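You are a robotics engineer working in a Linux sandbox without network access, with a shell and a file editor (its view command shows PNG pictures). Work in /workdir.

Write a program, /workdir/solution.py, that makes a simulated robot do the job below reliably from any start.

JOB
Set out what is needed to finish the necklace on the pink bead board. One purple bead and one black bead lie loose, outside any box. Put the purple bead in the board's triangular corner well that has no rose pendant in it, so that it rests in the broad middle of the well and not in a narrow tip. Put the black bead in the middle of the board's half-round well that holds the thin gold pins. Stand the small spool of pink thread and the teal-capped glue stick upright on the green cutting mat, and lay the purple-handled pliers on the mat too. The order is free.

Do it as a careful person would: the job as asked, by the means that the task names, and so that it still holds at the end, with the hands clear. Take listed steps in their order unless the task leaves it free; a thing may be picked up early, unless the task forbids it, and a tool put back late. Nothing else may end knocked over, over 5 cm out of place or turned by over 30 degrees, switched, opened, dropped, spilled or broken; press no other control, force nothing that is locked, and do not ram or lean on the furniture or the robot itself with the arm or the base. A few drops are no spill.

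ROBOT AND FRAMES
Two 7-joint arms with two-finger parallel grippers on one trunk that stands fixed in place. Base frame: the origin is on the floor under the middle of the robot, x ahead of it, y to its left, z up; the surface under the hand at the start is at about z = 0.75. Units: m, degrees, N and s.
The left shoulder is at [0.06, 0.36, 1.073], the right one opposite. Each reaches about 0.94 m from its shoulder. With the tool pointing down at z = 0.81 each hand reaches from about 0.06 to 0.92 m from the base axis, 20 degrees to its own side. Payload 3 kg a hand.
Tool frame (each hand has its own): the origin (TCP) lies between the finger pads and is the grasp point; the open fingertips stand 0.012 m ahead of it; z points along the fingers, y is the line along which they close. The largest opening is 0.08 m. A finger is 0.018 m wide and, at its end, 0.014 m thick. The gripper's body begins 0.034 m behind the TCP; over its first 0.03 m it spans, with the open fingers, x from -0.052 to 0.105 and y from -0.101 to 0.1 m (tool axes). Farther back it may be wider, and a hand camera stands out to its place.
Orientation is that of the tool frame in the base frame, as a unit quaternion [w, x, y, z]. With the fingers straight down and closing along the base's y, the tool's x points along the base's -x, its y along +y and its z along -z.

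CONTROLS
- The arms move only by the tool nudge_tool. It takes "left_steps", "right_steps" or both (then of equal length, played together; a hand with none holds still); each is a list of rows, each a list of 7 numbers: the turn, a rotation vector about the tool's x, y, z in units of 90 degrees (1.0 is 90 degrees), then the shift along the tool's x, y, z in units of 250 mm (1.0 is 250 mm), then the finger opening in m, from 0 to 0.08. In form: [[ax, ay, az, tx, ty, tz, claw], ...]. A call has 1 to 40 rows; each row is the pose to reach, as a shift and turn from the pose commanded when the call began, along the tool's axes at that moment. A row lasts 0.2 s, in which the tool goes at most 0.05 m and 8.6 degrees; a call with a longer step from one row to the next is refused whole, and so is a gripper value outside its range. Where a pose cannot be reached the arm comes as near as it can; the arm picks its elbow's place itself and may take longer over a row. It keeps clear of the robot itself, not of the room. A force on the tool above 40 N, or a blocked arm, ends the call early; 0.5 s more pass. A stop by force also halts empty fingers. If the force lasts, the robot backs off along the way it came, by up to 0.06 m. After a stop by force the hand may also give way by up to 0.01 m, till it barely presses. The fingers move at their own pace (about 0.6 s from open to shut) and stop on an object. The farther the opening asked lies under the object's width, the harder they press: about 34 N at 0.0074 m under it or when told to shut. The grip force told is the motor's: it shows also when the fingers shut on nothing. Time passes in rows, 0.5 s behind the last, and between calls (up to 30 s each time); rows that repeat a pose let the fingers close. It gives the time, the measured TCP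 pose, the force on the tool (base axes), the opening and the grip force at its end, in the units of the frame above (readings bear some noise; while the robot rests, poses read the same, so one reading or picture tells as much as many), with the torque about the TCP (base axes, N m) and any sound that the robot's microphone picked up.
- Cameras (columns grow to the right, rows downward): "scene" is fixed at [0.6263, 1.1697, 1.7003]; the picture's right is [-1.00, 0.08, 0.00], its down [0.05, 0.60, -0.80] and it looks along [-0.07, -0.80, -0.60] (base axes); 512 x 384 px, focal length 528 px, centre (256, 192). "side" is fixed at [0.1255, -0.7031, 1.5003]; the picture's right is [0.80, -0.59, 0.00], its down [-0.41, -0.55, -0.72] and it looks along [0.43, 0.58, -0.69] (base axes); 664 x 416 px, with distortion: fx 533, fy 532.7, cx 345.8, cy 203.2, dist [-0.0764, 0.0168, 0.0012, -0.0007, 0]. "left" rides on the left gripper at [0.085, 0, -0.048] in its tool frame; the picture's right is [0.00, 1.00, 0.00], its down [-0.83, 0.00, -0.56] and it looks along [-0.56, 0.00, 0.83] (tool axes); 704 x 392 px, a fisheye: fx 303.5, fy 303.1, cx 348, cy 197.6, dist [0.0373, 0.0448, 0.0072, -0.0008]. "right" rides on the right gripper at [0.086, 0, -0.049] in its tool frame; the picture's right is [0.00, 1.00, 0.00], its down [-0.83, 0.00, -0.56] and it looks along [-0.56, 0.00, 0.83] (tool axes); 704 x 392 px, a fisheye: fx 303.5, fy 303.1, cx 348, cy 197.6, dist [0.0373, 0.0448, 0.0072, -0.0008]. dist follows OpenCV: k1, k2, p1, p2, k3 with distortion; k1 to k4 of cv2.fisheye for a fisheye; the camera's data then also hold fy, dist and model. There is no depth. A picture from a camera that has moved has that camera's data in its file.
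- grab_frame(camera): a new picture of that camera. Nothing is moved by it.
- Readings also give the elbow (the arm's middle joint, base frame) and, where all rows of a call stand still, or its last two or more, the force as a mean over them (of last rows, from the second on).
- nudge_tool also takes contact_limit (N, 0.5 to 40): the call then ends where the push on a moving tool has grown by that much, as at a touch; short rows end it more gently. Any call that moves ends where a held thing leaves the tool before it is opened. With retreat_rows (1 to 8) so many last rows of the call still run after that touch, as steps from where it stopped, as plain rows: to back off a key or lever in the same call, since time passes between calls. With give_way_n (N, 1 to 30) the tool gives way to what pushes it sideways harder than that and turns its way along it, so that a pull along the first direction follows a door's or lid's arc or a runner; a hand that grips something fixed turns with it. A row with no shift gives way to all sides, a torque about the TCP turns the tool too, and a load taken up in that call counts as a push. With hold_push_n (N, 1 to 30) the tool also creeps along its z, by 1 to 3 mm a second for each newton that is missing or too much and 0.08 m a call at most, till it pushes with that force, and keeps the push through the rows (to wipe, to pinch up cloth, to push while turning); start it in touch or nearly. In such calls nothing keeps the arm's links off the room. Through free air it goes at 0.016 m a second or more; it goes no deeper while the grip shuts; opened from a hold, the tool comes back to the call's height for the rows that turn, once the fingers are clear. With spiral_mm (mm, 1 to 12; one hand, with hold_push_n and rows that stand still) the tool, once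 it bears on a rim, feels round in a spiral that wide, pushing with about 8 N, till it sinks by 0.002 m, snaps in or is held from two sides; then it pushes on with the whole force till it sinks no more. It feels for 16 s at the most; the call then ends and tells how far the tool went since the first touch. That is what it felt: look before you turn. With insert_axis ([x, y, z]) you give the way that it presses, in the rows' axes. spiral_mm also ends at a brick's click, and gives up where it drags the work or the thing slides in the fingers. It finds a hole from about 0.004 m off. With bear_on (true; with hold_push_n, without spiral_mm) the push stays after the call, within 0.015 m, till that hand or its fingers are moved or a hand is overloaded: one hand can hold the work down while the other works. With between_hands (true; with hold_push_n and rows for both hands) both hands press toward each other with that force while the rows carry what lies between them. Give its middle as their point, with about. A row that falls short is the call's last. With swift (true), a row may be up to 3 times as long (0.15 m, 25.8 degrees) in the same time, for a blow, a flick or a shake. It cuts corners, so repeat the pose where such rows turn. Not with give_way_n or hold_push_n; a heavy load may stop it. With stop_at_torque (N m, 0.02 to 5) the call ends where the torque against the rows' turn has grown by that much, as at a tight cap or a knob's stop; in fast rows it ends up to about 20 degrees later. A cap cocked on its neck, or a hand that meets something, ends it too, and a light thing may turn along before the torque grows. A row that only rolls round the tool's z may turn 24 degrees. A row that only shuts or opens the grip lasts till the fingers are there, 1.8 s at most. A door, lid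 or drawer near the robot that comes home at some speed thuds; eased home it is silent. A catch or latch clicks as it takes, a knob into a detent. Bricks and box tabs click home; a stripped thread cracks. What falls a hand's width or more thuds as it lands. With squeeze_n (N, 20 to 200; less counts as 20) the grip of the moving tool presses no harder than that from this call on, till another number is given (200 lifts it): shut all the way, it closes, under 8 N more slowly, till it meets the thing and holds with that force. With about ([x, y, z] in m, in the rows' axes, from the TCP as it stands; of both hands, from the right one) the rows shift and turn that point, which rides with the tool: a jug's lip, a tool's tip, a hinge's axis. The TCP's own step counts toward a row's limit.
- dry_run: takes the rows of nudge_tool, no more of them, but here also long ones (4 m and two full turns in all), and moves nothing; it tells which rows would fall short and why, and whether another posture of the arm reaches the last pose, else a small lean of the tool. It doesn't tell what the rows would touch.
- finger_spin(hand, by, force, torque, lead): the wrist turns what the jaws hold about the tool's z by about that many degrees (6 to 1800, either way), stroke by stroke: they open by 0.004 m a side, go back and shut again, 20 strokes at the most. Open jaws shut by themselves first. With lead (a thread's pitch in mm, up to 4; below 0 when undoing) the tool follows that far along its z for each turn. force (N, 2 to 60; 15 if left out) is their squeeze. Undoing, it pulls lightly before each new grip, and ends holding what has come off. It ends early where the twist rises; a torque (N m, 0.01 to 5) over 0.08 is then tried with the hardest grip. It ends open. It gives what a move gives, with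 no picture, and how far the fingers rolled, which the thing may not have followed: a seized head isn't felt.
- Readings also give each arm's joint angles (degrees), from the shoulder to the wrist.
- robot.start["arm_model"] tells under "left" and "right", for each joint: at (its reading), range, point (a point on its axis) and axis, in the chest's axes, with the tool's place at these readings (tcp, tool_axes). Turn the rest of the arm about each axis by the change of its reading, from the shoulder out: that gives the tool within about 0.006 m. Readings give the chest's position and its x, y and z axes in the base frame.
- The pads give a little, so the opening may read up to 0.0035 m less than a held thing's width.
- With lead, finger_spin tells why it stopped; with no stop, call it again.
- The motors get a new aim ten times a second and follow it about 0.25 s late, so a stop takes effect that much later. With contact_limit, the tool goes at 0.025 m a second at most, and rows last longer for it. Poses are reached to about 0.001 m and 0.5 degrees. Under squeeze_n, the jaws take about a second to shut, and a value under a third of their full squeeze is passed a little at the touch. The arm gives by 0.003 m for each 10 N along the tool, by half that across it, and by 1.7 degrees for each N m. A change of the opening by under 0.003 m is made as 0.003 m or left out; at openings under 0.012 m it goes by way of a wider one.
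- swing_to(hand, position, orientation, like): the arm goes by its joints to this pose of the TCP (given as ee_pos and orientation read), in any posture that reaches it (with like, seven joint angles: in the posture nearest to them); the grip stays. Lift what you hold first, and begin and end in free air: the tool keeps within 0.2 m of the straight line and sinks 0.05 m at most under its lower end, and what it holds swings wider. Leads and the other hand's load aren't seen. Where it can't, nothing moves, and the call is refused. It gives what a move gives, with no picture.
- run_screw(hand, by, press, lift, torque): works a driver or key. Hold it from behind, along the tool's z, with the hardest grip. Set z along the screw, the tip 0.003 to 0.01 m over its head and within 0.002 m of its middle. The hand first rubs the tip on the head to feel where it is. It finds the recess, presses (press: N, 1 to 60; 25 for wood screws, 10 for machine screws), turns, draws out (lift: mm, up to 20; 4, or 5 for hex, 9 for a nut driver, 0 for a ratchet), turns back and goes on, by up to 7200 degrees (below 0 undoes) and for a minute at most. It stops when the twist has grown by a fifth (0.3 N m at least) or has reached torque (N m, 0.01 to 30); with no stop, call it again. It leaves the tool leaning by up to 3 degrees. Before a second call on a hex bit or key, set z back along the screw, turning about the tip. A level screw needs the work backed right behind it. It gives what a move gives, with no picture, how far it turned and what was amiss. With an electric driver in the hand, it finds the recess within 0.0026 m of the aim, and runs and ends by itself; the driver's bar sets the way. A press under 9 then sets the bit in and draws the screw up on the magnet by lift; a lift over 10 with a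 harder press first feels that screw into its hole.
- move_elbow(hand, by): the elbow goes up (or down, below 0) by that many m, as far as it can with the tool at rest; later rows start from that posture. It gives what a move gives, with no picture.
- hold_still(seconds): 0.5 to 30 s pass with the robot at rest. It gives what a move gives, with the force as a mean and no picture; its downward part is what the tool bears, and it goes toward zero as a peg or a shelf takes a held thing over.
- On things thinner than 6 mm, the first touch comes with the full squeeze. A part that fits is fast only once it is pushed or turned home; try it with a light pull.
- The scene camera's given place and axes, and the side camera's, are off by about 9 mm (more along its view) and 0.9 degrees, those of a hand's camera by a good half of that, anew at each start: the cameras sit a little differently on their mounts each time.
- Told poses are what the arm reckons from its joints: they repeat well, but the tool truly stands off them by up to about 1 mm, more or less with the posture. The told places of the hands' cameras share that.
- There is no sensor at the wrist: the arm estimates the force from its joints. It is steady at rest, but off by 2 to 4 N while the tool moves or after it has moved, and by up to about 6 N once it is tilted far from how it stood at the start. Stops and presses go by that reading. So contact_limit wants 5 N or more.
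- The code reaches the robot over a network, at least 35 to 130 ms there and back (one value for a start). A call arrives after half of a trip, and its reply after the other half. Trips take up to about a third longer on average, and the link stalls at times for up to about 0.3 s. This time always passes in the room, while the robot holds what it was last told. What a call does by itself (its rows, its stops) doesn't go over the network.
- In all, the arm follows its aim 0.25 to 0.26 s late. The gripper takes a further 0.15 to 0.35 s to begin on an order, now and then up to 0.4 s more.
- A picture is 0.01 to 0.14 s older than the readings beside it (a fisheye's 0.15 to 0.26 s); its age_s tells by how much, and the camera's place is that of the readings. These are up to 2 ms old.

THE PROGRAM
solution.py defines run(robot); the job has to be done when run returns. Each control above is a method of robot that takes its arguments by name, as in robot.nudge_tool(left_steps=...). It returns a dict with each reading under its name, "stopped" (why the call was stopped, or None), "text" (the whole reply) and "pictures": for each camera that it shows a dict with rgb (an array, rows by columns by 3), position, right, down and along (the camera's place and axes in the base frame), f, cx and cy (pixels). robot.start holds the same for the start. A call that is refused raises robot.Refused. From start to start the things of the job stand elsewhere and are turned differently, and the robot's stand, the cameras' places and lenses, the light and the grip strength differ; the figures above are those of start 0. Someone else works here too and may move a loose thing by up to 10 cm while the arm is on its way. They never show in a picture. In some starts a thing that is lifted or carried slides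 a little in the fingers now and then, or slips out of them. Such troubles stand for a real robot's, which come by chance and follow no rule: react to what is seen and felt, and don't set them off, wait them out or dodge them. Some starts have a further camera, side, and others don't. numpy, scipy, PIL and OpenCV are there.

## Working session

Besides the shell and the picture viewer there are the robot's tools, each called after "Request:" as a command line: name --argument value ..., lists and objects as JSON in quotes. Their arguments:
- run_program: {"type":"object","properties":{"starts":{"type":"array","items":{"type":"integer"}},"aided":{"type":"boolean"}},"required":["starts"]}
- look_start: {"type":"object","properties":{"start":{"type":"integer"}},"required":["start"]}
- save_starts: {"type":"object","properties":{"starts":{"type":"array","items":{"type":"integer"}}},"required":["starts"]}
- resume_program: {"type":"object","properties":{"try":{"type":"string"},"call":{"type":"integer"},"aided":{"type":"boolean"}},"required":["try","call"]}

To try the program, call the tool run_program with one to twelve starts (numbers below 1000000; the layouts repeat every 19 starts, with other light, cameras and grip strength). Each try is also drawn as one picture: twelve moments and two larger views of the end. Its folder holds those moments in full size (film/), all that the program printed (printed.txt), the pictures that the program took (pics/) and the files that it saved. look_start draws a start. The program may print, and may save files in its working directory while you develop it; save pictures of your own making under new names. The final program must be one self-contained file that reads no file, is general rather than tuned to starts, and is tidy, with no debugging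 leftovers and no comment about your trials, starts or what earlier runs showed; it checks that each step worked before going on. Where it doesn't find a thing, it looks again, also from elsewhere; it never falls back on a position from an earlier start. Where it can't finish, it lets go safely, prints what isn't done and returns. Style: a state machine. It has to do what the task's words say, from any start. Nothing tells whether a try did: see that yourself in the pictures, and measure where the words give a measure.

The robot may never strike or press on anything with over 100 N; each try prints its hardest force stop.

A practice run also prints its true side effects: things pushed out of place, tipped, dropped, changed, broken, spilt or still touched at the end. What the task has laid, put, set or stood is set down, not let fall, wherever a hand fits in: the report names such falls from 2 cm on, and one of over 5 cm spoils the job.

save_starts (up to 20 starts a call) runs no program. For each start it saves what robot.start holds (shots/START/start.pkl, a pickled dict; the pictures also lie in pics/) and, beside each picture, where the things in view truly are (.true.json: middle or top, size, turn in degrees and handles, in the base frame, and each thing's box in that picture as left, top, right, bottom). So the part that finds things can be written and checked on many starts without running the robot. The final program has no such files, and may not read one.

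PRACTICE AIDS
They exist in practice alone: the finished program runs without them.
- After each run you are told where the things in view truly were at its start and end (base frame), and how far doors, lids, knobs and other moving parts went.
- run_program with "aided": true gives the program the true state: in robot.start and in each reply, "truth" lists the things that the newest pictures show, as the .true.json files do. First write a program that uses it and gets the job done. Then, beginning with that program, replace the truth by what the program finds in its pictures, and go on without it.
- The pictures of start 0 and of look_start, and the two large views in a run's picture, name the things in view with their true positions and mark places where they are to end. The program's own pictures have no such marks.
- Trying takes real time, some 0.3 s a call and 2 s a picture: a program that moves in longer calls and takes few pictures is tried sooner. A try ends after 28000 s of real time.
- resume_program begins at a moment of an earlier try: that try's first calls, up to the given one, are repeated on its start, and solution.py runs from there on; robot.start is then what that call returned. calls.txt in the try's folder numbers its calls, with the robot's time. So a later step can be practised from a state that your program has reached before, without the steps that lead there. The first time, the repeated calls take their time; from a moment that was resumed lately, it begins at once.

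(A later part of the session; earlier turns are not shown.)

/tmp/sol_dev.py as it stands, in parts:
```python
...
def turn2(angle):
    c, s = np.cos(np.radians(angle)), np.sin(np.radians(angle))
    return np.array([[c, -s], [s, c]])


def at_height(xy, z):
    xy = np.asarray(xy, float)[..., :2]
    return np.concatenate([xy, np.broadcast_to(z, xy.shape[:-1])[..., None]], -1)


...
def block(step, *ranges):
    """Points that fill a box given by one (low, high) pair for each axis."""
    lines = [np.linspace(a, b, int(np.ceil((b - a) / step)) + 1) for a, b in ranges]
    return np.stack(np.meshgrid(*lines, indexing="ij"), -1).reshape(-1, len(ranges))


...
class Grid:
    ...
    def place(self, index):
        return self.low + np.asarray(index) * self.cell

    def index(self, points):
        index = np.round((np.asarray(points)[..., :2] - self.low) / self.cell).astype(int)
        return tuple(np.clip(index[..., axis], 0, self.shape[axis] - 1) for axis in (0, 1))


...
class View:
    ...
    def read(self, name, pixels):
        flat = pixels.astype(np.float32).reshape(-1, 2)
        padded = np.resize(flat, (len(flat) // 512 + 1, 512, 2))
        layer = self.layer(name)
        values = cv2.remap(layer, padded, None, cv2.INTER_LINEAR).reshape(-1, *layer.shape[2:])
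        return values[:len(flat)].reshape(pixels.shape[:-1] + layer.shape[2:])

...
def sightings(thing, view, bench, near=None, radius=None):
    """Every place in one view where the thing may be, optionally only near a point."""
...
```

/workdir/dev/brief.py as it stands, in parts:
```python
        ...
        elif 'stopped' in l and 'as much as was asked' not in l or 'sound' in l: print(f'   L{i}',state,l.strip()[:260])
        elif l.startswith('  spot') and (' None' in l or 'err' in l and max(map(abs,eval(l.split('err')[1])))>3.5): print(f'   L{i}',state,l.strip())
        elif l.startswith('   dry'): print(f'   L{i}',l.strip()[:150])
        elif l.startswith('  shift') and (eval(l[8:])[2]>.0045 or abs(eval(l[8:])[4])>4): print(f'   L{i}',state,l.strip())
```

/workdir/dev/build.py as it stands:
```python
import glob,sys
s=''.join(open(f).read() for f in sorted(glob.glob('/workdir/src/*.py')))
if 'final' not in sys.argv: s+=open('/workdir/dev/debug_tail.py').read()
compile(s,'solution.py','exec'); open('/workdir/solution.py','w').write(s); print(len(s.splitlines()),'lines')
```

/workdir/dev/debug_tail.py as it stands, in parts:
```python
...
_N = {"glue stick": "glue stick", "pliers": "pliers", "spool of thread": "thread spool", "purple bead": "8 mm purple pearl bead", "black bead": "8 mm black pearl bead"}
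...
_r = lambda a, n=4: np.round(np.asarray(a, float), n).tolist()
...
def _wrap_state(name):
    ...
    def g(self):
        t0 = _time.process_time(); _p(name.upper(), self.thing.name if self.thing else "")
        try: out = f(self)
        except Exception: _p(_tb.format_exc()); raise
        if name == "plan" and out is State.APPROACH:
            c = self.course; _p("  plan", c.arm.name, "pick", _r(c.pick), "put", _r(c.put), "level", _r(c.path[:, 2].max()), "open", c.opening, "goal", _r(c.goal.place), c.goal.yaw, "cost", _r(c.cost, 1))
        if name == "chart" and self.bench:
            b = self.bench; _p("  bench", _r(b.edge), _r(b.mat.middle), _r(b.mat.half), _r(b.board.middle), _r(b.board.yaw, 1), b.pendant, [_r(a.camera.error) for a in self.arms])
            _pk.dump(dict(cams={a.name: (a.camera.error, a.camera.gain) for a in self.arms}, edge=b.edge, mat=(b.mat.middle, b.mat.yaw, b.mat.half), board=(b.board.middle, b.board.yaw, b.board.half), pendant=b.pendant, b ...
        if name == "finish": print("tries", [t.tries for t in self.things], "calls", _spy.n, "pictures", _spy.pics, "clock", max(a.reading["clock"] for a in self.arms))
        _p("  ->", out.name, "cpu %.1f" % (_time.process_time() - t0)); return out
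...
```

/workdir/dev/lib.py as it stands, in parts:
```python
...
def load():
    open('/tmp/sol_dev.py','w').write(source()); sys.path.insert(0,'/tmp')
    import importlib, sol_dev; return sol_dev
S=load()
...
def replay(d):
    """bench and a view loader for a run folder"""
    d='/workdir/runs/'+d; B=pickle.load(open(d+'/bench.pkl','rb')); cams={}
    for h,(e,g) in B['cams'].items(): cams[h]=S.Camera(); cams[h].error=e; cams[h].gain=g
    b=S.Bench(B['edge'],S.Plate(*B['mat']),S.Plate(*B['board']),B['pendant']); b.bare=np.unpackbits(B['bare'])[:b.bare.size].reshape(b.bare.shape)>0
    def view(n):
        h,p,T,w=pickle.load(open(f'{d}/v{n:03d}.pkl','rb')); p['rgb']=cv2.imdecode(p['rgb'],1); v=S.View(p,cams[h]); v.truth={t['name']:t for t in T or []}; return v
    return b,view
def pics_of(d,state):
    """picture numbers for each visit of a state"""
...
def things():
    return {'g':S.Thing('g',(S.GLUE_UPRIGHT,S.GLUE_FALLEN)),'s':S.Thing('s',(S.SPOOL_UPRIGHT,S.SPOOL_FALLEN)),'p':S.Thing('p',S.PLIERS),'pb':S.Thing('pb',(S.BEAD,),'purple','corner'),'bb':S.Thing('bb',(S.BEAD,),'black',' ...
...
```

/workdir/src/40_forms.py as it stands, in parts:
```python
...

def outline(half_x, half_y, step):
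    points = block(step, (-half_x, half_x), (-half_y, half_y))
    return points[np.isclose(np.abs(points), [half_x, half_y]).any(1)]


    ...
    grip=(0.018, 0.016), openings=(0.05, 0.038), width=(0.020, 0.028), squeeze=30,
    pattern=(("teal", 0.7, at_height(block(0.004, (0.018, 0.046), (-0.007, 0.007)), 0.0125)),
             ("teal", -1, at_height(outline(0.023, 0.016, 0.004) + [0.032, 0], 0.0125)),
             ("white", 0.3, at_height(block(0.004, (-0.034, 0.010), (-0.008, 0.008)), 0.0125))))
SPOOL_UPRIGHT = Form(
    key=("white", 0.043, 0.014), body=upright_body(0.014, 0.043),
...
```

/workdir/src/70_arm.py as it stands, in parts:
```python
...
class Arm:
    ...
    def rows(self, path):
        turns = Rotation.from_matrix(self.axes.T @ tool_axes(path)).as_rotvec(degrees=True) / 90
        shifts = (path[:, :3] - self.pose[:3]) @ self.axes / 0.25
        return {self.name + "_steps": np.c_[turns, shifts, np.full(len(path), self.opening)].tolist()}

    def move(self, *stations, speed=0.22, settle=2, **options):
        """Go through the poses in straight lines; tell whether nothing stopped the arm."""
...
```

Request:
resume_program --try "007_start3" --call 50 --aided true

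```text
start 3: the program ran to its end; ended at 690 s after 392 calls; force stops 0; side effects: glue stick tipped; picture: runs/008_start3/film.png
truly, at the start (base frame, m): 8 mm purple pearl bead middle [0.525, -0.151, 0.754], turned -108.0 degrees; bead board corner well top [0.694, -0.042, 0.755], turned -90.0 degrees; bead board pin well top [0.763, 0.043, 0.755], turned -90.0 degrees; thread spool middle [0.567, 0.057, 0.771], turned 4.0 degrees; cutting mat middle [0.818, 0.05, 0.751], turned -90.0 degrees; glue stick middle [0.51, 0.25, 0.79], turned -90.0 degrees; pliers middle [0.713, -0.355, 0.758], turned 80.0 degrees; glue stick cap middle [0.51, 0.25, 0.831], turned -90.0 degrees; rose pendant middle [0.68, 0.116, 0.769], turned -90.0 degrees; ruler middle [0.75, -0.48, 0.751], turned 2.0 degrees; teaspoon middle [0.69, -0.55, 0.757], turned -5.0 degrees; beading line spool middle [0.771, 0.266, 0.773], turned -90.0 degrees; 4 mm gold ring lid middle [0.819, 0.191, 0.767], turned to -0.0 degrees (shut 0.0, open 105.0); bead design board middle [0.816, 0.043, 0.759], turned -90.0 degrees; 4 mm silver ring lid middle [0.819, 0.223, 0.767], turned to -0.0 degrees (shut 0.0, open 105.0); bead organiser lid middle [0.86, -0.217, 0.777], turned to -0.0 degrees (shut 0.0, open 110.0)
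truly, at the end (base frame, m): bead board corner well top [0.694, -0.042, 0.755], turned -90.0 degrees; bead board pin well top [0.763, 0.043, 0.755], turned -90.0 degrees; thread spool middle [0.641, 0.19, 0.774], turned 19.0 degrees; cutting mat middle [0.818, 0.05, 0.751], turned -90.0 degrees; glue stick middle [0.495, 0.269, 0.762], turned -75.0 degrees; pliers middle [0.706, -0.158, 0.761], turned 15.0 degrees; glue stick cap middle [0.534, 0.28, 0.762], turned -75.0 degrees; microfibre cloth middle [0.708, 0.583, 0.753], its own corners [[0.603, 0.681, 0.754], [0.607, 0.484, 0.753], [0.806, 0.488, 0.753], [0.801, 0.685, 0.754]], 100% lying open; teaspoon middle [0.69, -0.55, 0.757], turned -5.0 degrees
truly, parts that move: 4 mm gold ring lid turns from 0 (shut) to 105 (open) degrees: -0 at the start, -0 to -0 on the way, -0 at the end; 4 mm silver ring lid turns from 0 (shut) to 105 (open) degrees: -0 at the start, -0 to -0 on the way, -0 at the end; bead organiser lid turns from 0 (shut) to 110 (open) degrees: -0 at the start, -0 to -0 on the way, -0 at the end; 5 mm gold ring lid turns from 0 (shut) to 105 (open) degrees: -0 at the start, -0 to -0 on the way, -0 at the end; 6 mm gold ring lid turns from 0 (shut) to 105 (open) degrees: -0 at the start, -0 to -0 on the way, -0 at the end; 5 mm silver ring lid turns from 0 (shut) to 105 (open) degrees: -0 at the start, -0 to -0 on the way, -0 at the end; 6 mm silver ring lid turns from 0 (shut) to 105 (open) degrees: -0 at the start, -0 to -0 on the way, -0 at the end; beading line end turns from 0 (shut) to 150 (open) degrees: 0 at the start, 0 to 0 on the way, 0 at the end
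tries [9, 1, 1, 1, 1] calls 392 pictures 83 clock 690.4
Not done: putting the glue stick in place.
```

```bash
cd /workdir; python dev/brief.py 008 | cut -c1-230 | head -40; grep -n "plan " runs/008_start3/log.txt | head -8 | cut -c1-220
```

```text
== 008_start3 tries [9, 1, 1, 1, 1] calls 392 pictures 83 clock 690.4 | Not done: putting the glue stick in place.
   L33 CHART  spot glue stick 14 views: (1, [0.6434, 0.3105, 0.753], -6.5, 0.74) err [8.4, 7.5]
   L47 FIND glue stick spot glue stick 2 views: (1, [0.6429, 0.3014, 0.753], -5.0, 0.91) err [7.9, -1.6]
   L50 dry left hand would fall short: row 6, 7, 8, 9, 10 (row 6: joint 7 at its end (1 is at the shoulder); short by 0.001 m and 19.0 degrees; another postu
   L51 dry left hand would fall short: row 6, 7, 8, 9, 10, 11, 12 (row 6: joint 7 at its end (1 is at the shoulder); short by 0.001 m and 19.0 degrees; anoth
   L52 dry left hand would fall short: row 6, 7, 8, 9, 10, 11 (row 6: joint 7 at its end (1 is at the shoulder); short by 0.001 m and 19.0 degrees; another p
   L53 dry left hand would fall short: row 6, 7, 8, 9, 10 (row 6: joint 7 at its end (1 is at the shoulder); short by 0.001 m and 19.0 degrees; another postu
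   L54 dry left hand would fall short: row 6, 7, 8, 9, 10, 11, 12 (row 6: joint 7 at its end (1 is at the shoulder); short by 0.001 m and 19.0 degrees; anoth
   L55 dry left hand would fall short: row 6, 7, 8, 9, 10, 11 (row 6: joint 7 at its end (1 is at the shoulder); short by 0.001 m and 19.0 degrees; another p
   L89 SET_DOWN glue stick slide [26.6, 0.0, 4.2] 90 -> [26.4, -12.6, 4.0] 90
   L97 CHECK glue stick spot glue stick 2 views: (1, [0.5017, 0.2751, 0.75], 3.7, 0.98) err [9.7, -2.9]
   L106 FIND glue stick spot glue stick 2 views: (1, [0.5016, 0.2747, 0.75], 3.9, 0.98) err [9.6, -3.3]
   L109 dry left hand would fall short: row 6, 7, 8, 9, 10, 11, 12 (row 6: joint 2, 7 at its end (1 is at the shoulder); short by 0.001 m and 24.0 degrees; an
   L110 dry left hand would fall short: row 6, 7, 8, 9, 10 (row 6: joint 2, 7 at its end (1 is at the shoulder); short by 0.001 m and 24.0 degrees; another po
   L111 dry left hand would fall short: row 6, 7, 8, 9, 10 (row 6: joint 2, 7 at its end (1 is at the shoulder); short by 0.001 m and 24.0 degrees; another po
   L112 dry left hand would fall short: row 6, 7, 8, 9, 10, 11, 12 (row 6: joint 2, 7 at its end (1 is at the shoulder); short by 0.001 m and 24.0 degrees; an
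   L113 dry left hand would fall short: row 6, 7, 8, 9, 10 (row 6: joint 2, 7 at its end (1 is at the shoulder); short by 0.001 m and 24.0 degrees; another po
   L114 dry left hand would fall short: row 6, 7, 8, 9, 10 (row 6: joint 2, 7 at its end (1 is at the shoulder); short by 0.001 m and 24.0 degrees; another po
   L116 dry right hand would fall short: row 6, 7, 8, 9, 10, 11, 12 (row 6: joint 7 at its end (1 is at the shoulder); short by 0.043 m and 83.0 degrees; anot
   L117 dry right hand would fall short: row 6, 7, 8, 9, 10, 11, 12 (row 6: joint 7 at its end (1 is at the shoulder); short by 0.043 m and 83.0 degrees; anot
   L118 dry right hand would fall short: row 6, 7, 8, 9, 10, 11, 12 (row 6: joint 7 at its end (1 is at the shoulder); short by 0.043 m and 83.0 degrees; anot
   L119 dry right hand would fall short: row 6, 7, 8, 9, 10, 11, 12 (row 6: joint 7 at its end (1 is at the shoulder); short by 0.043 m and 83.0 degrees; anot
   L120 dry right hand would fall short: row 6, 7, 8, 9, 10, 11, 12 (row 6: joint 7 at its end (1 is at the shoulder); short by 0.043 m and 83.0 degrees; anot
   L121 dry right hand would fall short: row 6, 7, 8, 9, 10, 11, 12 (row 6: joint 7 at its end (1 is at the shoulder); short by 0.043 m and 83.0 degrees; anot
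   L163 CHECK glue stick spot glue stick 2 views: (1, [0.5003, 0.2772, 0.75], 4.0, 0.98) err [9.3, -2.8]
   L172 FIND glue stick spot glue stick 2 views: (1, [0.5005, 0.277, 0.75], 4.3, 0.98) err [9.5, -3.0]
   L175 dry left hand would fall short: row 6, 7, 8, 9, 10, 11, 12 (row 6: joint 2, 7 at its end (1 is at the shoulder); short by 0.002 m and 24.0 degrees; an
   L176 dry left hand would fall short: row 6, 7, 8, 9, 10 (row 6: joint 2, 7 at its end (1 is at the shoulder); short by 0.002 m and 24.0 degrees; another po
   L177 dry left hand would fall short: row 6, 7, 8, 9, 10 (row 6: joint 2, 7 at its end (1 is at the shoulder); short by 0.002 m and 24.0 degrees; another po
   L178 dry left hand would fall short: row 6, 7, 8, 9, 10, 11, 12 (row 6: joint 2, 7 at its end (1 is at the shoulder); short by 0.002 m and 24.0 degrees; an
   L179 dry left hand would fall short: row 6, 7, 8, 9, 10 (row 6: joint 2, 7 at its end (1 is at the shoulder); short by 0.002 m and 24.0 degrees; another po
   L180 dry left hand would fall short: row 6, 7, 8, 9, 10 (row 6: joint 2, 7 at its end (1 is at the shoulder); short by 0.002 m and 24.0 degrees; another po
   L182 dry right hand would fall short: row 6, 7, 8, 9, 10, 11, 12 (row 6: joint 7 at its end (1 is at the shoulder); short by 0.043 m and 83.0 degrees; anot
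   L183 dry right hand would fall short: row 6, 7, 8, 9, 10, 11, 12 (row 6: joint 7 at its end (1 is at the shoulder); short by 0.043 m and 83.0 degrees; anot
   L184 dry right hand would fall short: row 6, 7, 8, 9, 10, 11, 12 (row 6: joint 7 at its end (1 is at the shoulder); short by 0.043 m and 83.0 degrees; anot
   L185 dry right hand would fall short: row 6, 7, 8, 9, 10, 11, 12 (row 6: joint 7 at its end (1 is at the shoulder); short by 0.043 m and 83.0 degrees; anot
   L186 dry right hand would fall short: row 6, 7, 8, 9, 10, 11, 12 (row 6: joint 7 at its end (1 is at the shoulder); short by 0.043 m and 83.0 degrees; anot
   L187 dry right hand would fall short: row 6, 7, 8, 9, 10, 11, 12 (row 6: joint 7 at its end (1 is at the shoulder); short by 0.043 m and 83.0 degrees; anot
   L229 CHECK glue stick spot glue stick 2 views: (1, [0.5, 0.2773, 0.75], 3.4, 0.98) err [9.0, -2.7]
   L457 FIND glue stick spot glue stick 2 views: (1, [0.5003, 0.2768, 0.75], 3.5, 0.98) err [9.3, -3.2]
57:  plan left pick [0.6608, 0.2998, 0.769, -5.0, 0.0] put [0.518, 0.29, 0.766, 0.0, 0.0] level 0.781 open 0.05 goal [0.5, 0.29, 0.75] 0 cost 2.4
123:  plan left pick [0.5195, 0.276, 0.766, 3.9211, 0.0] put [0.518, 0.28, 0.766, 0.0, 0.0] level 0.778 open 0.05 goal [0.5, 0.28, 0.75] 0 cost 2.9
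189:  plan left pick [0.5185, 0.2784, 0.766, 4.3077, 0.0] put [0.518, 0.28, 0.766, 0.0, 0.0] level 0.778 open 0.05 goal [0.5, 0.28, 0.75] 0 cost 2.9
243:  plan right pick [0.7069, -0.352, 0.7645, 80.4167, 0.0] put [0.7067, -0.1502, 0.7675, 15.0, 0.0] level 0.8165 open 0.07200000000000001 goal [0.67, -0.16, 0.753] 15 cost 13.0
300:  plan left pick [0.568, 0.0571, 0.776, -45.0, 0.0] put [0.64, 0.19, 0.779, -30.0, 0.0] level 0.791 open 0.056 goal [0.64, 0.19, 0.753] 0 cost 5.9
353:  plan left pick [0.5244, -0.1523, 0.7624, -45.0, 0.0] put [0.694, -0.0446, 0.7795, 30.0, 0.0] level 0.7904 open 0.022 goal [0.694, -0.0446, 0.755] 0.0 cost 10.4
405:  plan right pick [0.6341, -0.283, 0.7624, 90.0, 0.0] put [0.7623, 0.0417, 0.7718, 15.0, 14.0] level 0.7958 open 0.022 goal [0.7643, 0.0423, 0.755] 0.0 cost 13.6
461:  plan left pick [0.5182, 0.2779, 0.766, -176.5192, 10.0] put [0.6275, 0.3175, 0.8195, -135.0, -80.0] level 0.8334 open 0.05 goal [0.63, 0.32, 0.753] 0 cost 13.8
```

```bash
cd /workdir; sed -n 50p runs/008_start3/log.txt; sed -n 457,520p runs/008_start3/log.txt | cut -c1-250 | grep -v picture | head -50; python - <<'E'
import pickle,numpy as np
r=pickle.load(open(f'/workdir/shots/0/start.pkl','rb'))
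for h in('left','right'): print(r['arm_model'][h]['range'])
print(r['arm_model']['left'])
E
```

```text
PLAN glue stick
  spot glue stick 2 views: (1, [0.5003, 0.2768, 0.75], 3.5, 0.98) err [9.3, -3.2]
  -> PLAN cpu 0.5
PLAN glue stick
  plan left pick [0.5182, 0.2779, 0.766, -176.5192, 10.0] put [0.6275, 0.3175, 0.8195, -135.0, -80.0] level 0.8334 open 0.05 goal [0.63, 0.32, 0.753] 0 cost 13.8
  -> APPROACH cpu 0.4
APPROACH glue stick
   #229 t=473.5 l n=24 [0.5187, 0.2794, 0.8372] w 0.08 F [0.1, -1.8, -0.9]   
  -> CHOOSE cpu 0.2
CHOOSE glue stick
  -> FIND cpu 0.0
FIND glue stick
   #231 t=475.1 l n=4 [0.5182, 0.279, 0.9201] w 0.08 F [-0.4, -0.6, -0.8]   
   #232 t=480.3 l n=23 [0.4899, 0.2844, 0.9702] w 0.08 F [1.1, 0.4, -0.8]   
   #234 t=483.4 l n=12 [0.4876, 0.2708, 0.9701] w 0.08 F [-0.9, 1.4, 0.1]   
  spot glue stick 2 views: (1, [0.5, 0.2775, 0.75], 3.9, 0.98) err [9.0, -2.5]
  -> PLAN cpu 0.5
PLAN glue stick
   dry left hand would fall short: row 6, 7, 8, 9, 10 (row 6: joint 2, 7 at its end (1 is at the shoulder); short by 0.002 m and 23.0 degrees; another posture of the arm reaches the last pose)
   dry left hand would fall short: row 6, 7, 8, 9, 10, 11, 12 (row 6: joint 2, 7 at its end (1 is at the shoulder); short by 0.002 m and 23.0 degrees; another posture of the arm reaches the last pose)
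   dry left hand would fall short: row 6, 7, 8, 9, 10 (row 6: joint 2, 7 at its end (1 is at the shoulder); short by 0.002 m and 23.0 degrees; another posture of the arm reaches the last pose)
   dry left hand would fall short: row 6, 7, 8, 9, 10 (row 6: joint 2, 7 at its end (1 is at the shoulder); short by 0.002 m and 23.0 degrees; another posture of the arm reaches the last pose)
   dry left hand would fall short: row 6, 7, 8, 9, 10, 11, 12 (row 6: joint 2, 7 at its end (1 is at the shoulder); short by 0.002 m and 23.0 degrees; another posture of the arm reaches the last pose)
   dry left hand would fall short: row 6, 7, 8, 9, 10 (row 6: joint 2, 7 at its end (1 is at the shoulder); short by 0.002 m and 23.0 degrees; another posture of the arm reaches the last pose)
   #242 t=487.9 l n=11 [0.3501, 0.5512, 1.0017] w 0.08 F [-1.6, 1.2, -0.7]   
   dry right hand would fall short: row 6, 7, 8, 9, 10, 11, 12, 13, 14, 15 (row 6: joint 7 at its end (1 is at the shoulder); short by 0.044 m and 83.0 degrees; another posture of the arm reaches the last pose)
   dry right hand would fall short: row 6, 7, 8, 9, 10, 11, 12, 13, 14, 15 (row 6: joint 7 at its end (1 is at the shoulder); short by 0.044 m and 83.0 degrees; another posture of the arm reaches the last pose)
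   dry right hand would fall short: row 6, 7, 8, 9, 10 (row 6: joint 7 at its end (1 is at the shoulder); short by 0.044 m and 83.0 degrees; another posture of the arm reaches the last pose)
   dry right hand would fall short: row 6, 7, 8, 9, 10, 11, 12, 13, 14, 15 (row 6: joint 7 at its end (1 is at the shoulder); short by 0.044 m and 83.0 degrees; another posture of the arm reaches the last pose)
   dry right hand would fall short: row 6, 7, 8, 9, 10, 11, 12, 13, 14, 15 (row 6: joint 7 at its end (1 is at the shoulder); short by 0.044 m and 83.0 degrees; another posture of the arm reaches the last pose)
   dry right hand would fall short: row 6, 7, 8, 9, 10 (row 6: joint 7 at its end (1 is at the shoulder); short by 0.044 m and 83.0 degrees; another posture of the arm reaches the last pose)
  plan left pick [0.518, 0.2788, 0.766, 3.913, 0.0] put [0.5174, 0.2847, 0.766, 15.0, 0.0] level 0.778 open 0.05 goal [0.5, 0.28, 0.75] 15 cost 3.1
  -> APPROACH cpu 0.9
APPROACH glue stick
   #250 t=491.9 l n=12 [0.5176, 0.2787, 0.8355] w 0.08 F [0.6, -0.5, -1.0]   
   #252 t=494.1 l n=6 [0.5185, 0.2786, 0.8373] w 0.05 F [-0.6, 1.1, -0.5]   
  -> GRASP cpu 0.4
GRASP glue stick
   #253 t=497.3 l n=2 [0.5187, 0.279, 0.7722] w 0.05 F [-1.9, -0.3, -0.9] guard  
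   #254 t=498.8 l n=5 [0.5186, 0.279, 0.7658] w 0.05 F [-1.4, 0.0, -1.0] guard  
      truth glue stick [0.49, 0.278, 0.762] yaw -87.0 tilt 90
   #255 t=501.4 l n=5 [0.5185, 0.279, 0.7658] w 0.0239 F [-1.5, -0.1, -1.2]   
  -> LIFT cpu 0.0
LIFT glue stick
      truth glue stick [0.49, 0.278, 0.774] yaw -87.0 tilt 90
   #256 t=502.8 l n=4 [0.5187, 0.2791, 0.7775] w 0.0239 F [-0.4, -0.3, -1.5]   
      inhand glue stick [28.7, 0.7, 3.4] tilt 90
  -> CARRY cpu 0.0
CARRY glue stick
   #257 t=504.4 l n=5 [0.5178, 0.285, 0.7781] w 0.0238 F [-0.7, 0.6, -0.9]   
      inhand glue stick [28.7, 0.2, 4.0] tilt 88
[[-164.0, 164.0], [-99.0, 99.0], [-164.0, 164.0], [6.0, 174.0], [-164.0, 164.0], [-33.0, 179.0], [-209.0, 119.0]]
[[-164.0, 164.0], [-99.0, 99.0], [-164.0, 164.0], [6.0, 174.0], [-164.0, 164.0], [-33.0, 179.0], [-209.0, 119.0]]
{'at': [5.26, -7.22, 4.17, 132.91, 0.66, 54.27, 9.04], 'range': [[-164.0, 164.0], [-99.0, 99.0], [-164.0, 164.0], [6.0, 174.0], [-164.0, 164.0], [-33.0, 179.0], [-209.0, 119.0]], 'point': [[0.06, 0.36, 0.0], [0.06, 0.36, 0.0], [0.0205, 0.3636, 0.3135], [0.1012, 0.3502, 0.3238], [0.4566, 0.2928, 0.1667], [0.4566, 0.2928, 0.1667], [0.5435, 0.279, 0.0597]], 'axis': [[0.0, 0.0, -1.0], [0.0917, 0.9958, 0.0], [0.1251, -0.0115, -0.9921], [0.1632, 0.9865, 0.0091], [-0.802, 0.1273, 0.5837], [0.1566, 0.9877, -0.0002], [-0.0004, 0.0002, 1.0]], 'slides': [False, False, False, False, False, False, False], 'tcp': [0.5436, 0.279, -0.0403], 'tool_axes': [[-1.0, -0.0005, -0.0004], [-0.0005, 1.0, -0.0002], [0.0004, -0.0002, -1.0]]}
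```

```bash
cd /workdir; python - <<'E'
def sub(f,a,b):
    s=open(f).read(); assert s.count(a)==1,(f,a,s.count(a)); open(f,'w').write(s.replace(a,b))
f='src/70_arm.py'
sub(f,'''.as_rotvec(degrees=True) / 90
''','''.as_rotvec(degrees=True) / 90
        for before, turn in zip(turns, turns[1:]):
            if np.linalg.norm(turn - before) > 2:       # carry on past half a turn
                turn *= 1 - 4 / np.linalg.norm(turn)
''')
E
cd dev; python - <<'E'
from lib import *
b,v=replay('008_start3'); T=things()
P=pics_of('008_start3','APPROACH glue'); print(P)
for p in P:
    n=p[0]; print(n,[(T['g'].forms.index(s.form),np.round(s.place,4).tolist(),round(s.yaw,1),round(s.score,2)) for s in S.sightings(T['g'],v(n),b)])
E
python build.py
```

```text
[[17], [22], [27], [52], [55], [60], [63], [68], [73]]
17 [(1, [0.6474, 0.3, 0.753], np.float64(-5.2), 0.84), (1, [0.6472, 0.2994, 0.753], np.float64(-4.3), 0.84)]
22 [(1, [0.5017, 0.2758, 0.75], np.float64(-2.2), 0.89), (1, [0.5017, 0.2758, 0.75], np.float64(5.6), 0.9)]
27 [(1, [0.5004, 0.2778, 0.75], np.float64(-1.2), 0.91), (1, [0.5004, 0.2776, 0.75], np.float64(-1.2), 0.91)]
52 [(1, [0.4917, 0.2776, 0.75], np.float64(2.8), 0.97)]
55 [(1, [0.5007, 0.279, 0.75], np.float64(-3.2), 0.89), (1, [0.5005, 0.2791, 0.75], np.float64(4.5), 0.9)]
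60 [(1, [0.4961, 0.2624, 0.75], np.float64(17.3), 0.95)]
63 [(1, [0.5041, 0.2664, 0.75], np.float64(18.7), 0.83), (1, [0.5044, 0.2665, 0.75], np.float64(18.7), 0.83)]
68 [(1, [0.5019, 0.2813, 0.75], np.float64(19.0), 0.82), (1, [0.5017, 0.2812, 0.75], np.float64(18.9), 0.82), (1, [0.5022, 0.2811, 0.75], np.float64(19.5), 0.83)]
73 [(1, [0.5036, 0.2734, 0.75], np.float64(15.0), 0.81), (1, [0.5011, 0.2782, 0.75], np.float64(12.8), 0.81)]
1565 lines
```

```bash
cd /workdir; python - <<'E'
f='src/40_forms.py'; s=open(f).read()
a=s.index('    pattern=(("teal", 0.7, at_height(block(0.004, (0.018'); b=s.index('SPOOL_UPRIGHT =')
s=s[:a]+'''    pattern=(("teal", 0.7, block(0.003, (0.017, 0.047), (-0.005, 0.005), (0.024, 0.024))),
             ("teal", -0.4, block(0.003, (0.009, 0.013), (-0.005, 0.005), (0.024, 0.024))),
             ("teal", -0.8, flanks((0.018, 0.046), 0.0145, 0.0125)),
             ("white", 0.3, block(0.005, (-0.045, 0.012), (-0.007, 0.007), (0.022, 0.022))),
             ("white", -0.3, flanks((-0.045, 0.012), 0.0155, 0.0125))))
'''+s[b:]
s=s.replace('''def outline(''','''def flanks(span, half_y, z):
    """Two lines along x, on either side of the axis."""
    return np.concatenate([block(0.004, span, (y, y), (z, z)) for y in (-half_y, half_y)])


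def outline(''')
open(f,'w').write(s)
E
cd dev; python - <<'E'
from lib import *
T=things()
for d,ns in (('008_start3',(15,16,17,20,21,22,27,50,51,52,55,60,63,68,73)),('007_start3',(52,53,54,55))):
  b,v=replay(d)
  for n in ns:
    t=v(n).truth.get('glue stick'); c=t and np.array(t['centre'][:2])+S.turn2(t['yaw']+90)@[.008,0]
    print(n,[(T['g'].forms.index(s.form),t and np.round((s.place[:2]-c)*1000,1).tolist(),t and round(float(s.yaw-t['yaw']-90),1),round(s.score,2)) for s in S.sightings(T['g'],v(n),b)])
E
python build.py
```

```text
15 [(0, [19.1, 13.4], -175.0, 0.7), (1, [12.0, -3.3], -180.8, 0.87), (1, [12.0, -3.5], -180.5, 0.87)]
16 [(0, [15.9, -12.2], -175.0, 0.7), (1, [12.3, -3.0], -181.0, 0.85)]
17 [(1, [13.9, -2.4], -180.5, 0.8), (1, [13.7, -2.3], -180.5, 0.79)]
20 [(0, [5.1, 15.1], -2.0, 0.72), (1, [-3.3, -2.5], -0.4, 0.98)]
21 [(0, [-1.0, -9.4], -2.0, 0.74), (1, [-3.2, -2.4], -0.4, 0.98)]
22 [(1, [-3.1, -2.9], -1.4, 0.86), (1, [-2.7, -2.3], -2.0, 0.86)]
27 [(1, [-3.3, -1.8], 3.2, 0.87), (1, [-3.0, -2.3], -1.1, 0.87)]
50 [(0, [-1.4, -9.6], -2.0, 0.73), (1, [-3.5, -2.8], -0.9, 0.98)]
51 [(0, [5.2, 15.1], -2.0, 0.73), (1, [-3.6, -2.4], -0.5, 0.98)]
52 [(1, [-3.8, -2.0], -1.5, 0.98)]
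55 [(1, [-3.7, -2.3], -2.9, 0.86), (1, [-3.6, -2.5], -1.9, 0.86)]
60 [(1, [-3.7, -3.4], 0.3, 0.97)]
63 [(1, [-3.0, -2.9], -1.0, 0.79), (1, [-3.2, -2.9], 2.1, 0.79)]
68 [(1, [-3.5, -1.3], 0.2, 0.78), (1, [-3.7, -1.7], 0.3, 0.78), (1, [-4.0, -1.7], 0.8, 0.78)]
73 [(1, [-3.8, -1.8], 1.2, 0.77), (1, [-3.9, -2.5], -2.5, 0.77)]
52 [(0, [23.8, -82.6], -175.0, 0.81), (1, [13.8, -8.6], -175.3, 0.48)]
53 [(0, [-36.1, -28.5], -175.0, 0.5), (1, [75.8, -19.5], -4.0, 0.56)]
54 [(0, [-16.4, -42.1], -175.0, 0.58), (1, [10.5, -9.8], -184.6, 0.76)]
55 [(0, [25.4, -84.8], -175.0, 0.83), (1, [51.0, 19.3], -282.3, 0.44)]
1572 lines
```

Request:
resume_program --try "007_start3" --call 50 --aided true

```text
start 3: the program ran to its end; ended at 406 s after 165 calls; force stops 0; side effects: none; picture: runs/009_start3/film.png
truly, at the start (base frame, m): 8 mm purple pearl bead middle [0.525, -0.151, 0.754], turned -108.0 degrees; bead board corner well top [0.694, -0.042, 0.755], turned -90.0 degrees; bead board pin well top [0.763, 0.043, 0.755], turned -90.0 degrees; thread spool middle [0.567, 0.057, 0.771], turned 4.0 degrees; cutting mat middle [0.818, 0.05, 0.751], turned -90.0 degrees; glue stick middle [0.51, 0.25, 0.79], turned -90.0 degrees; pliers middle [0.713, -0.355, 0.758], turned 80.0 degrees; glue stick cap middle [0.51, 0.25, 0.831], turned -90.0 degrees; rose pendant middle [0.68, 0.116, 0.769], turned -90.0 degrees; ruler middle [0.75, -0.48, 0.751], turned 2.0 degrees; teaspoon middle [0.69, -0.55, 0.757], turned -5.0 degrees; beading line spool middle [0.771, 0.266, 0.773], turned -90.0 degrees; 4 mm gold ring lid middle [0.819, 0.191, 0.767], turned to -0.0 degrees (shut 0.0, open 105.0); bead design board middle [0.816, 0.043, 0.759], turned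 -90.0 degrees; 4 mm silver ring lid middle [0.819, 0.223, 0.767], turned to -0.0 degrees (shut 0.0, open 105.0); bead organiser lid middle [0.86, -0.217, 0.777], turned to -0.0 degrees (shut 0.0, open 110.0)
truly, at the end (base frame, m): bead board corner well top [0.694, -0.042, 0.755], turned -90.0 degrees; bead board pin well top [0.763, 0.043, 0.755], turned -90.0 degrees; thread spool middle [0.62, 0.08, 0.774], turned 4.0 degrees; cutting mat middle [0.818, 0.05, 0.751], turned -90.0 degrees; glue stick middle [0.626, 0.286, 0.793], turned -177.0 degrees; pliers middle [0.704, -0.159, 0.761], turned 15.0 degrees; glue stick cap middle [0.626, 0.286, 0.834], turned -177.0 degrees; teaspoon middle [0.69, -0.55, 0.757], turned -5.0 degrees; microfibre cloth middle [0.708, 0.583, 0.753], its own corners [[0.603, 0.681, 0.754], [0.607, 0.484, 0.753], [0.806, 0.488, 0.753], [0.801, 0.685, 0.754]], 100% lying open
truly, parts that move: 4 mm gold ring lid turns from 0 (shut) to 105 (open) degrees: -0 at the start, -0 to -0 on the way, -0 at the end; 4 mm silver ring lid turns from 0 (shut) to 105 (open) degrees: -0 at the start, -0 to -0 on the way, -0 at the end; bead organiser lid turns from 0 (shut) to 110 (open) degrees: -0 at the start, -0 to -0 on the way, -0 at the end; 5 mm silver ring lid turns from 0 (shut) to 105 (open) degrees: -0 at the start, -0 to -0 on the way, -0 at the end; 5 mm gold ring lid turns from 0 (shut) to 105 (open) degrees: -0 at the start, -0 to -0 on the way, -0 at the end; 6 mm silver ring lid turns from 0 (shut) to 105 (open) degrees: -0 at the start, -0 to -0 on the way, -0 at the end; 6 mm gold ring lid turns from 0 (shut) to 105 (open) degrees: -0 at the start, -0 to -0 on the way, -0 at the end
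tries [1, 1, 1, 1, 1] calls 165 pictures 49 clock 405.8
```

```bash
cd /workdir; python dev/brief.py 009 | cut -c1-230 | head -20; awk '/^PLAN glue/{f=1} /^FIND pliers/{f=0} f' runs/009_start3/log.txt | grep -v picture | cut -c1-200 | head -50
```

```text
== 009_start3 tries [1, 1, 1, 1, 1] calls 165 pictures 49 clock 405.8
   L33 CHART  spot glue stick 14 views: (1, [0.6398, 0.2999, 0.753], -5.0, 0.8) err [4.8, -3.1]
   L47 FIND glue stick spot glue stick 2 views: (1, [0.6394, 0.2997, 0.753], -5.5, 0.86) err [4.4, -3.3]
   L85 SET_DOWN glue stick slide [-23.0, 0.3, 4.9] 10 -> [-25.2, 0.3, -1.9] 0
   L126 CARRY pliers slide [2.1, -7.0, 6.8] 1 -> [5.1, -7.7, 8.3] 4
PLAN glue stick
  plan left pick [0.6573, 0.298, 0.769, -185.5, 0.0] put [0.6298, 0.2898, 0.8213, -135.0, -80.0] level 0.8334 open 0.05 goal [0.63, 0.29, 0.753] 0 cost 12.2
  -> APPROACH cpu 0.2
APPROACH glue stick
   #36 t=174.0 l n=16 [0.6429, 0.2962, 0.9436] w 0.08 F [0.1, 1.3, -1.1]   
   #37 t=178.2 l n=18 [0.6573, 0.2982, 0.8402] w 0.08 F [-1.7, -0.7, -2.1]   
   #39 t=180.3 l n=6 [0.657, 0.298, 0.8405] w 0.0517 F [0.1, -0.7, -1.9]   
  -> GRASP cpu 0.3
GRASP glue stick
   #40 t=183.4 l n=2 [0.6575, 0.2987, 0.7756] w 0.0517 F [-0.7, -0.7, 0.0] guard  
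   #41 t=185.0 l n=5 [0.6575, 0.2986, 0.7696] w 0.0517 F [-0.3, -1.0, -0.8] guard  
      truth glue stick [0.635, 0.301, 0.765] yaw 85.0 tilt 90
   #42 t=187.6 l n=5 [0.6576, 0.2986, 0.7696] w 0.0239 F [-0.6, -1.0, -0.9]   
  -> LIFT cpu 0.0
LIFT glue stick
      truth glue stick [0.635, 0.301, 0.777] yaw 85.0 tilt 90
   #43 t=189.0 l n=4 [0.6574, 0.2983, 0.7812] w 0.0239 F [1.2, -0.6, -2.1]   
      inhand glue stick [-22.6, -0.5, 4.2] tilt 90
  -> CARRY cpu 0.0
CARRY glue stick
      truth glue stick [0.631, 0.29, 0.81] yaw -178.0 tilt 10
   #44 t=194.8 l n=26 [0.6301, 0.2899, 0.8341] w 0.0239 F [2.9, 0.7, -6.4]   
      inhand glue stick [-23.6, 0.5, 4.8] tilt 10
  -> SET_DOWN cpu 0.0
SET_DOWN glue stick
      truth glue stick [0.631, 0.291, 0.805] yaw -178.0 tilt 10
   #45 t=195.6 l n=1 [0.6301, 0.2901, 0.8287] w 0.0239 F [1.3, 0.0, -4.9] guard  
      inhand glue stick [-23.1, -0.0, 5.3] tilt 10
      truth glue stick [0.631, 0.291, 0.795] yaw -178.0 tilt 10
   #46 t=198.1 l n=10 [0.6301, 0.2906, 0.8185] w 0.0239 F [1.0, -1.1, -2.7] guard stopped in row 9 (left hand): the force on the tool changed by as much as was asked; the commanded pose now lies on th
      inhand glue stick [-23.0, 0.3, 4.9] tilt 10
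   #47 t=199.6 l n=5 [0.6301, 0.2906, 0.8185] w 0.0239 F [1.1, -1.1, -2.9]   
      inhand glue stick [-23.0, 0.3, 4.9] tilt 10
      truth glue stick [0.626, 0.286, 0.794] yaw -177.0 tilt 0
   #48 t=201.6 l n=5 [0.6301, 0.2906, 0.8185] w 0.05 F [1.2, -1.4, -2.9]   
      inhand glue stick [-25.2, 0.3, -1.9] tilt 0
  -> CHECK cpu 0.0
CHECK glue stick
   #49 t=203.2 l n=5 [0.6297, 0.2901, 0.9193] w 0.05 F [1.3, -0.2, -5.4]   
   #50 t=207.8 l n=20 [0.6196, 0.2962, 0.9698] w 0.08 F [1.5, 1.0, -1.1]   
   #52 t=210.9 l n=12 [0.6179, 0.2863, 0.9708] w 0.08 F [0.0, 0.6, -1.0]   
  spot glue stick 2 views: (0, [0.6246, 0.2839, 0.753], 0.0, 1.0) err [-1.4, -2.1]
  -> CHOOSE cpu 0.6
CHOOSE glue stick
  -> FIND cpu 0.0
```

```bash
cd /workdir; python - <<'E'
f='dev/debug_tail.py'; s=open(f).read()
s=s.replace('''        if name == "finish": print(''','''        if name == "finish" and _spy.truth:
            T = _spy.truth; o = []
            for n, w in (("purple bead", "bead board corner well"), ("black bead", "bead board pin well")):
                if _N[n] in T and w in T: o.append(f"{n[:3]} {_r((np.array(T[_N[n]]['centre']) - (T[w].get('top') or T[w].get('centre'))) * 1000, 0)}")
            for n in ("glue stick", "spool of thread", "pliers"):
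                if _N[n] in T: o.append(f"{n[:3]} tilt {T[_N[n]]['tilt']} z {T[_N[n]]['centre'][2]}")
            print("; ".join(o))
        if name == "finish": print(''')
open(f,'w').write(s)
f='dev/brief.py'; s=open(f).read()
s=s.replace("elif l.startswith('   dry'): print(f'   L{i}',l.strip()[:150])","elif l.startswith('   dry') and not L[i-1].startswith('   dry'): print(f'   L{i}',l.strip()[:150])")
s=s.replace(">3.5): print",">4.5): print")
open(f,'w').write(s)
E
cd dev; python build.py
```

```text
1579 lines
```

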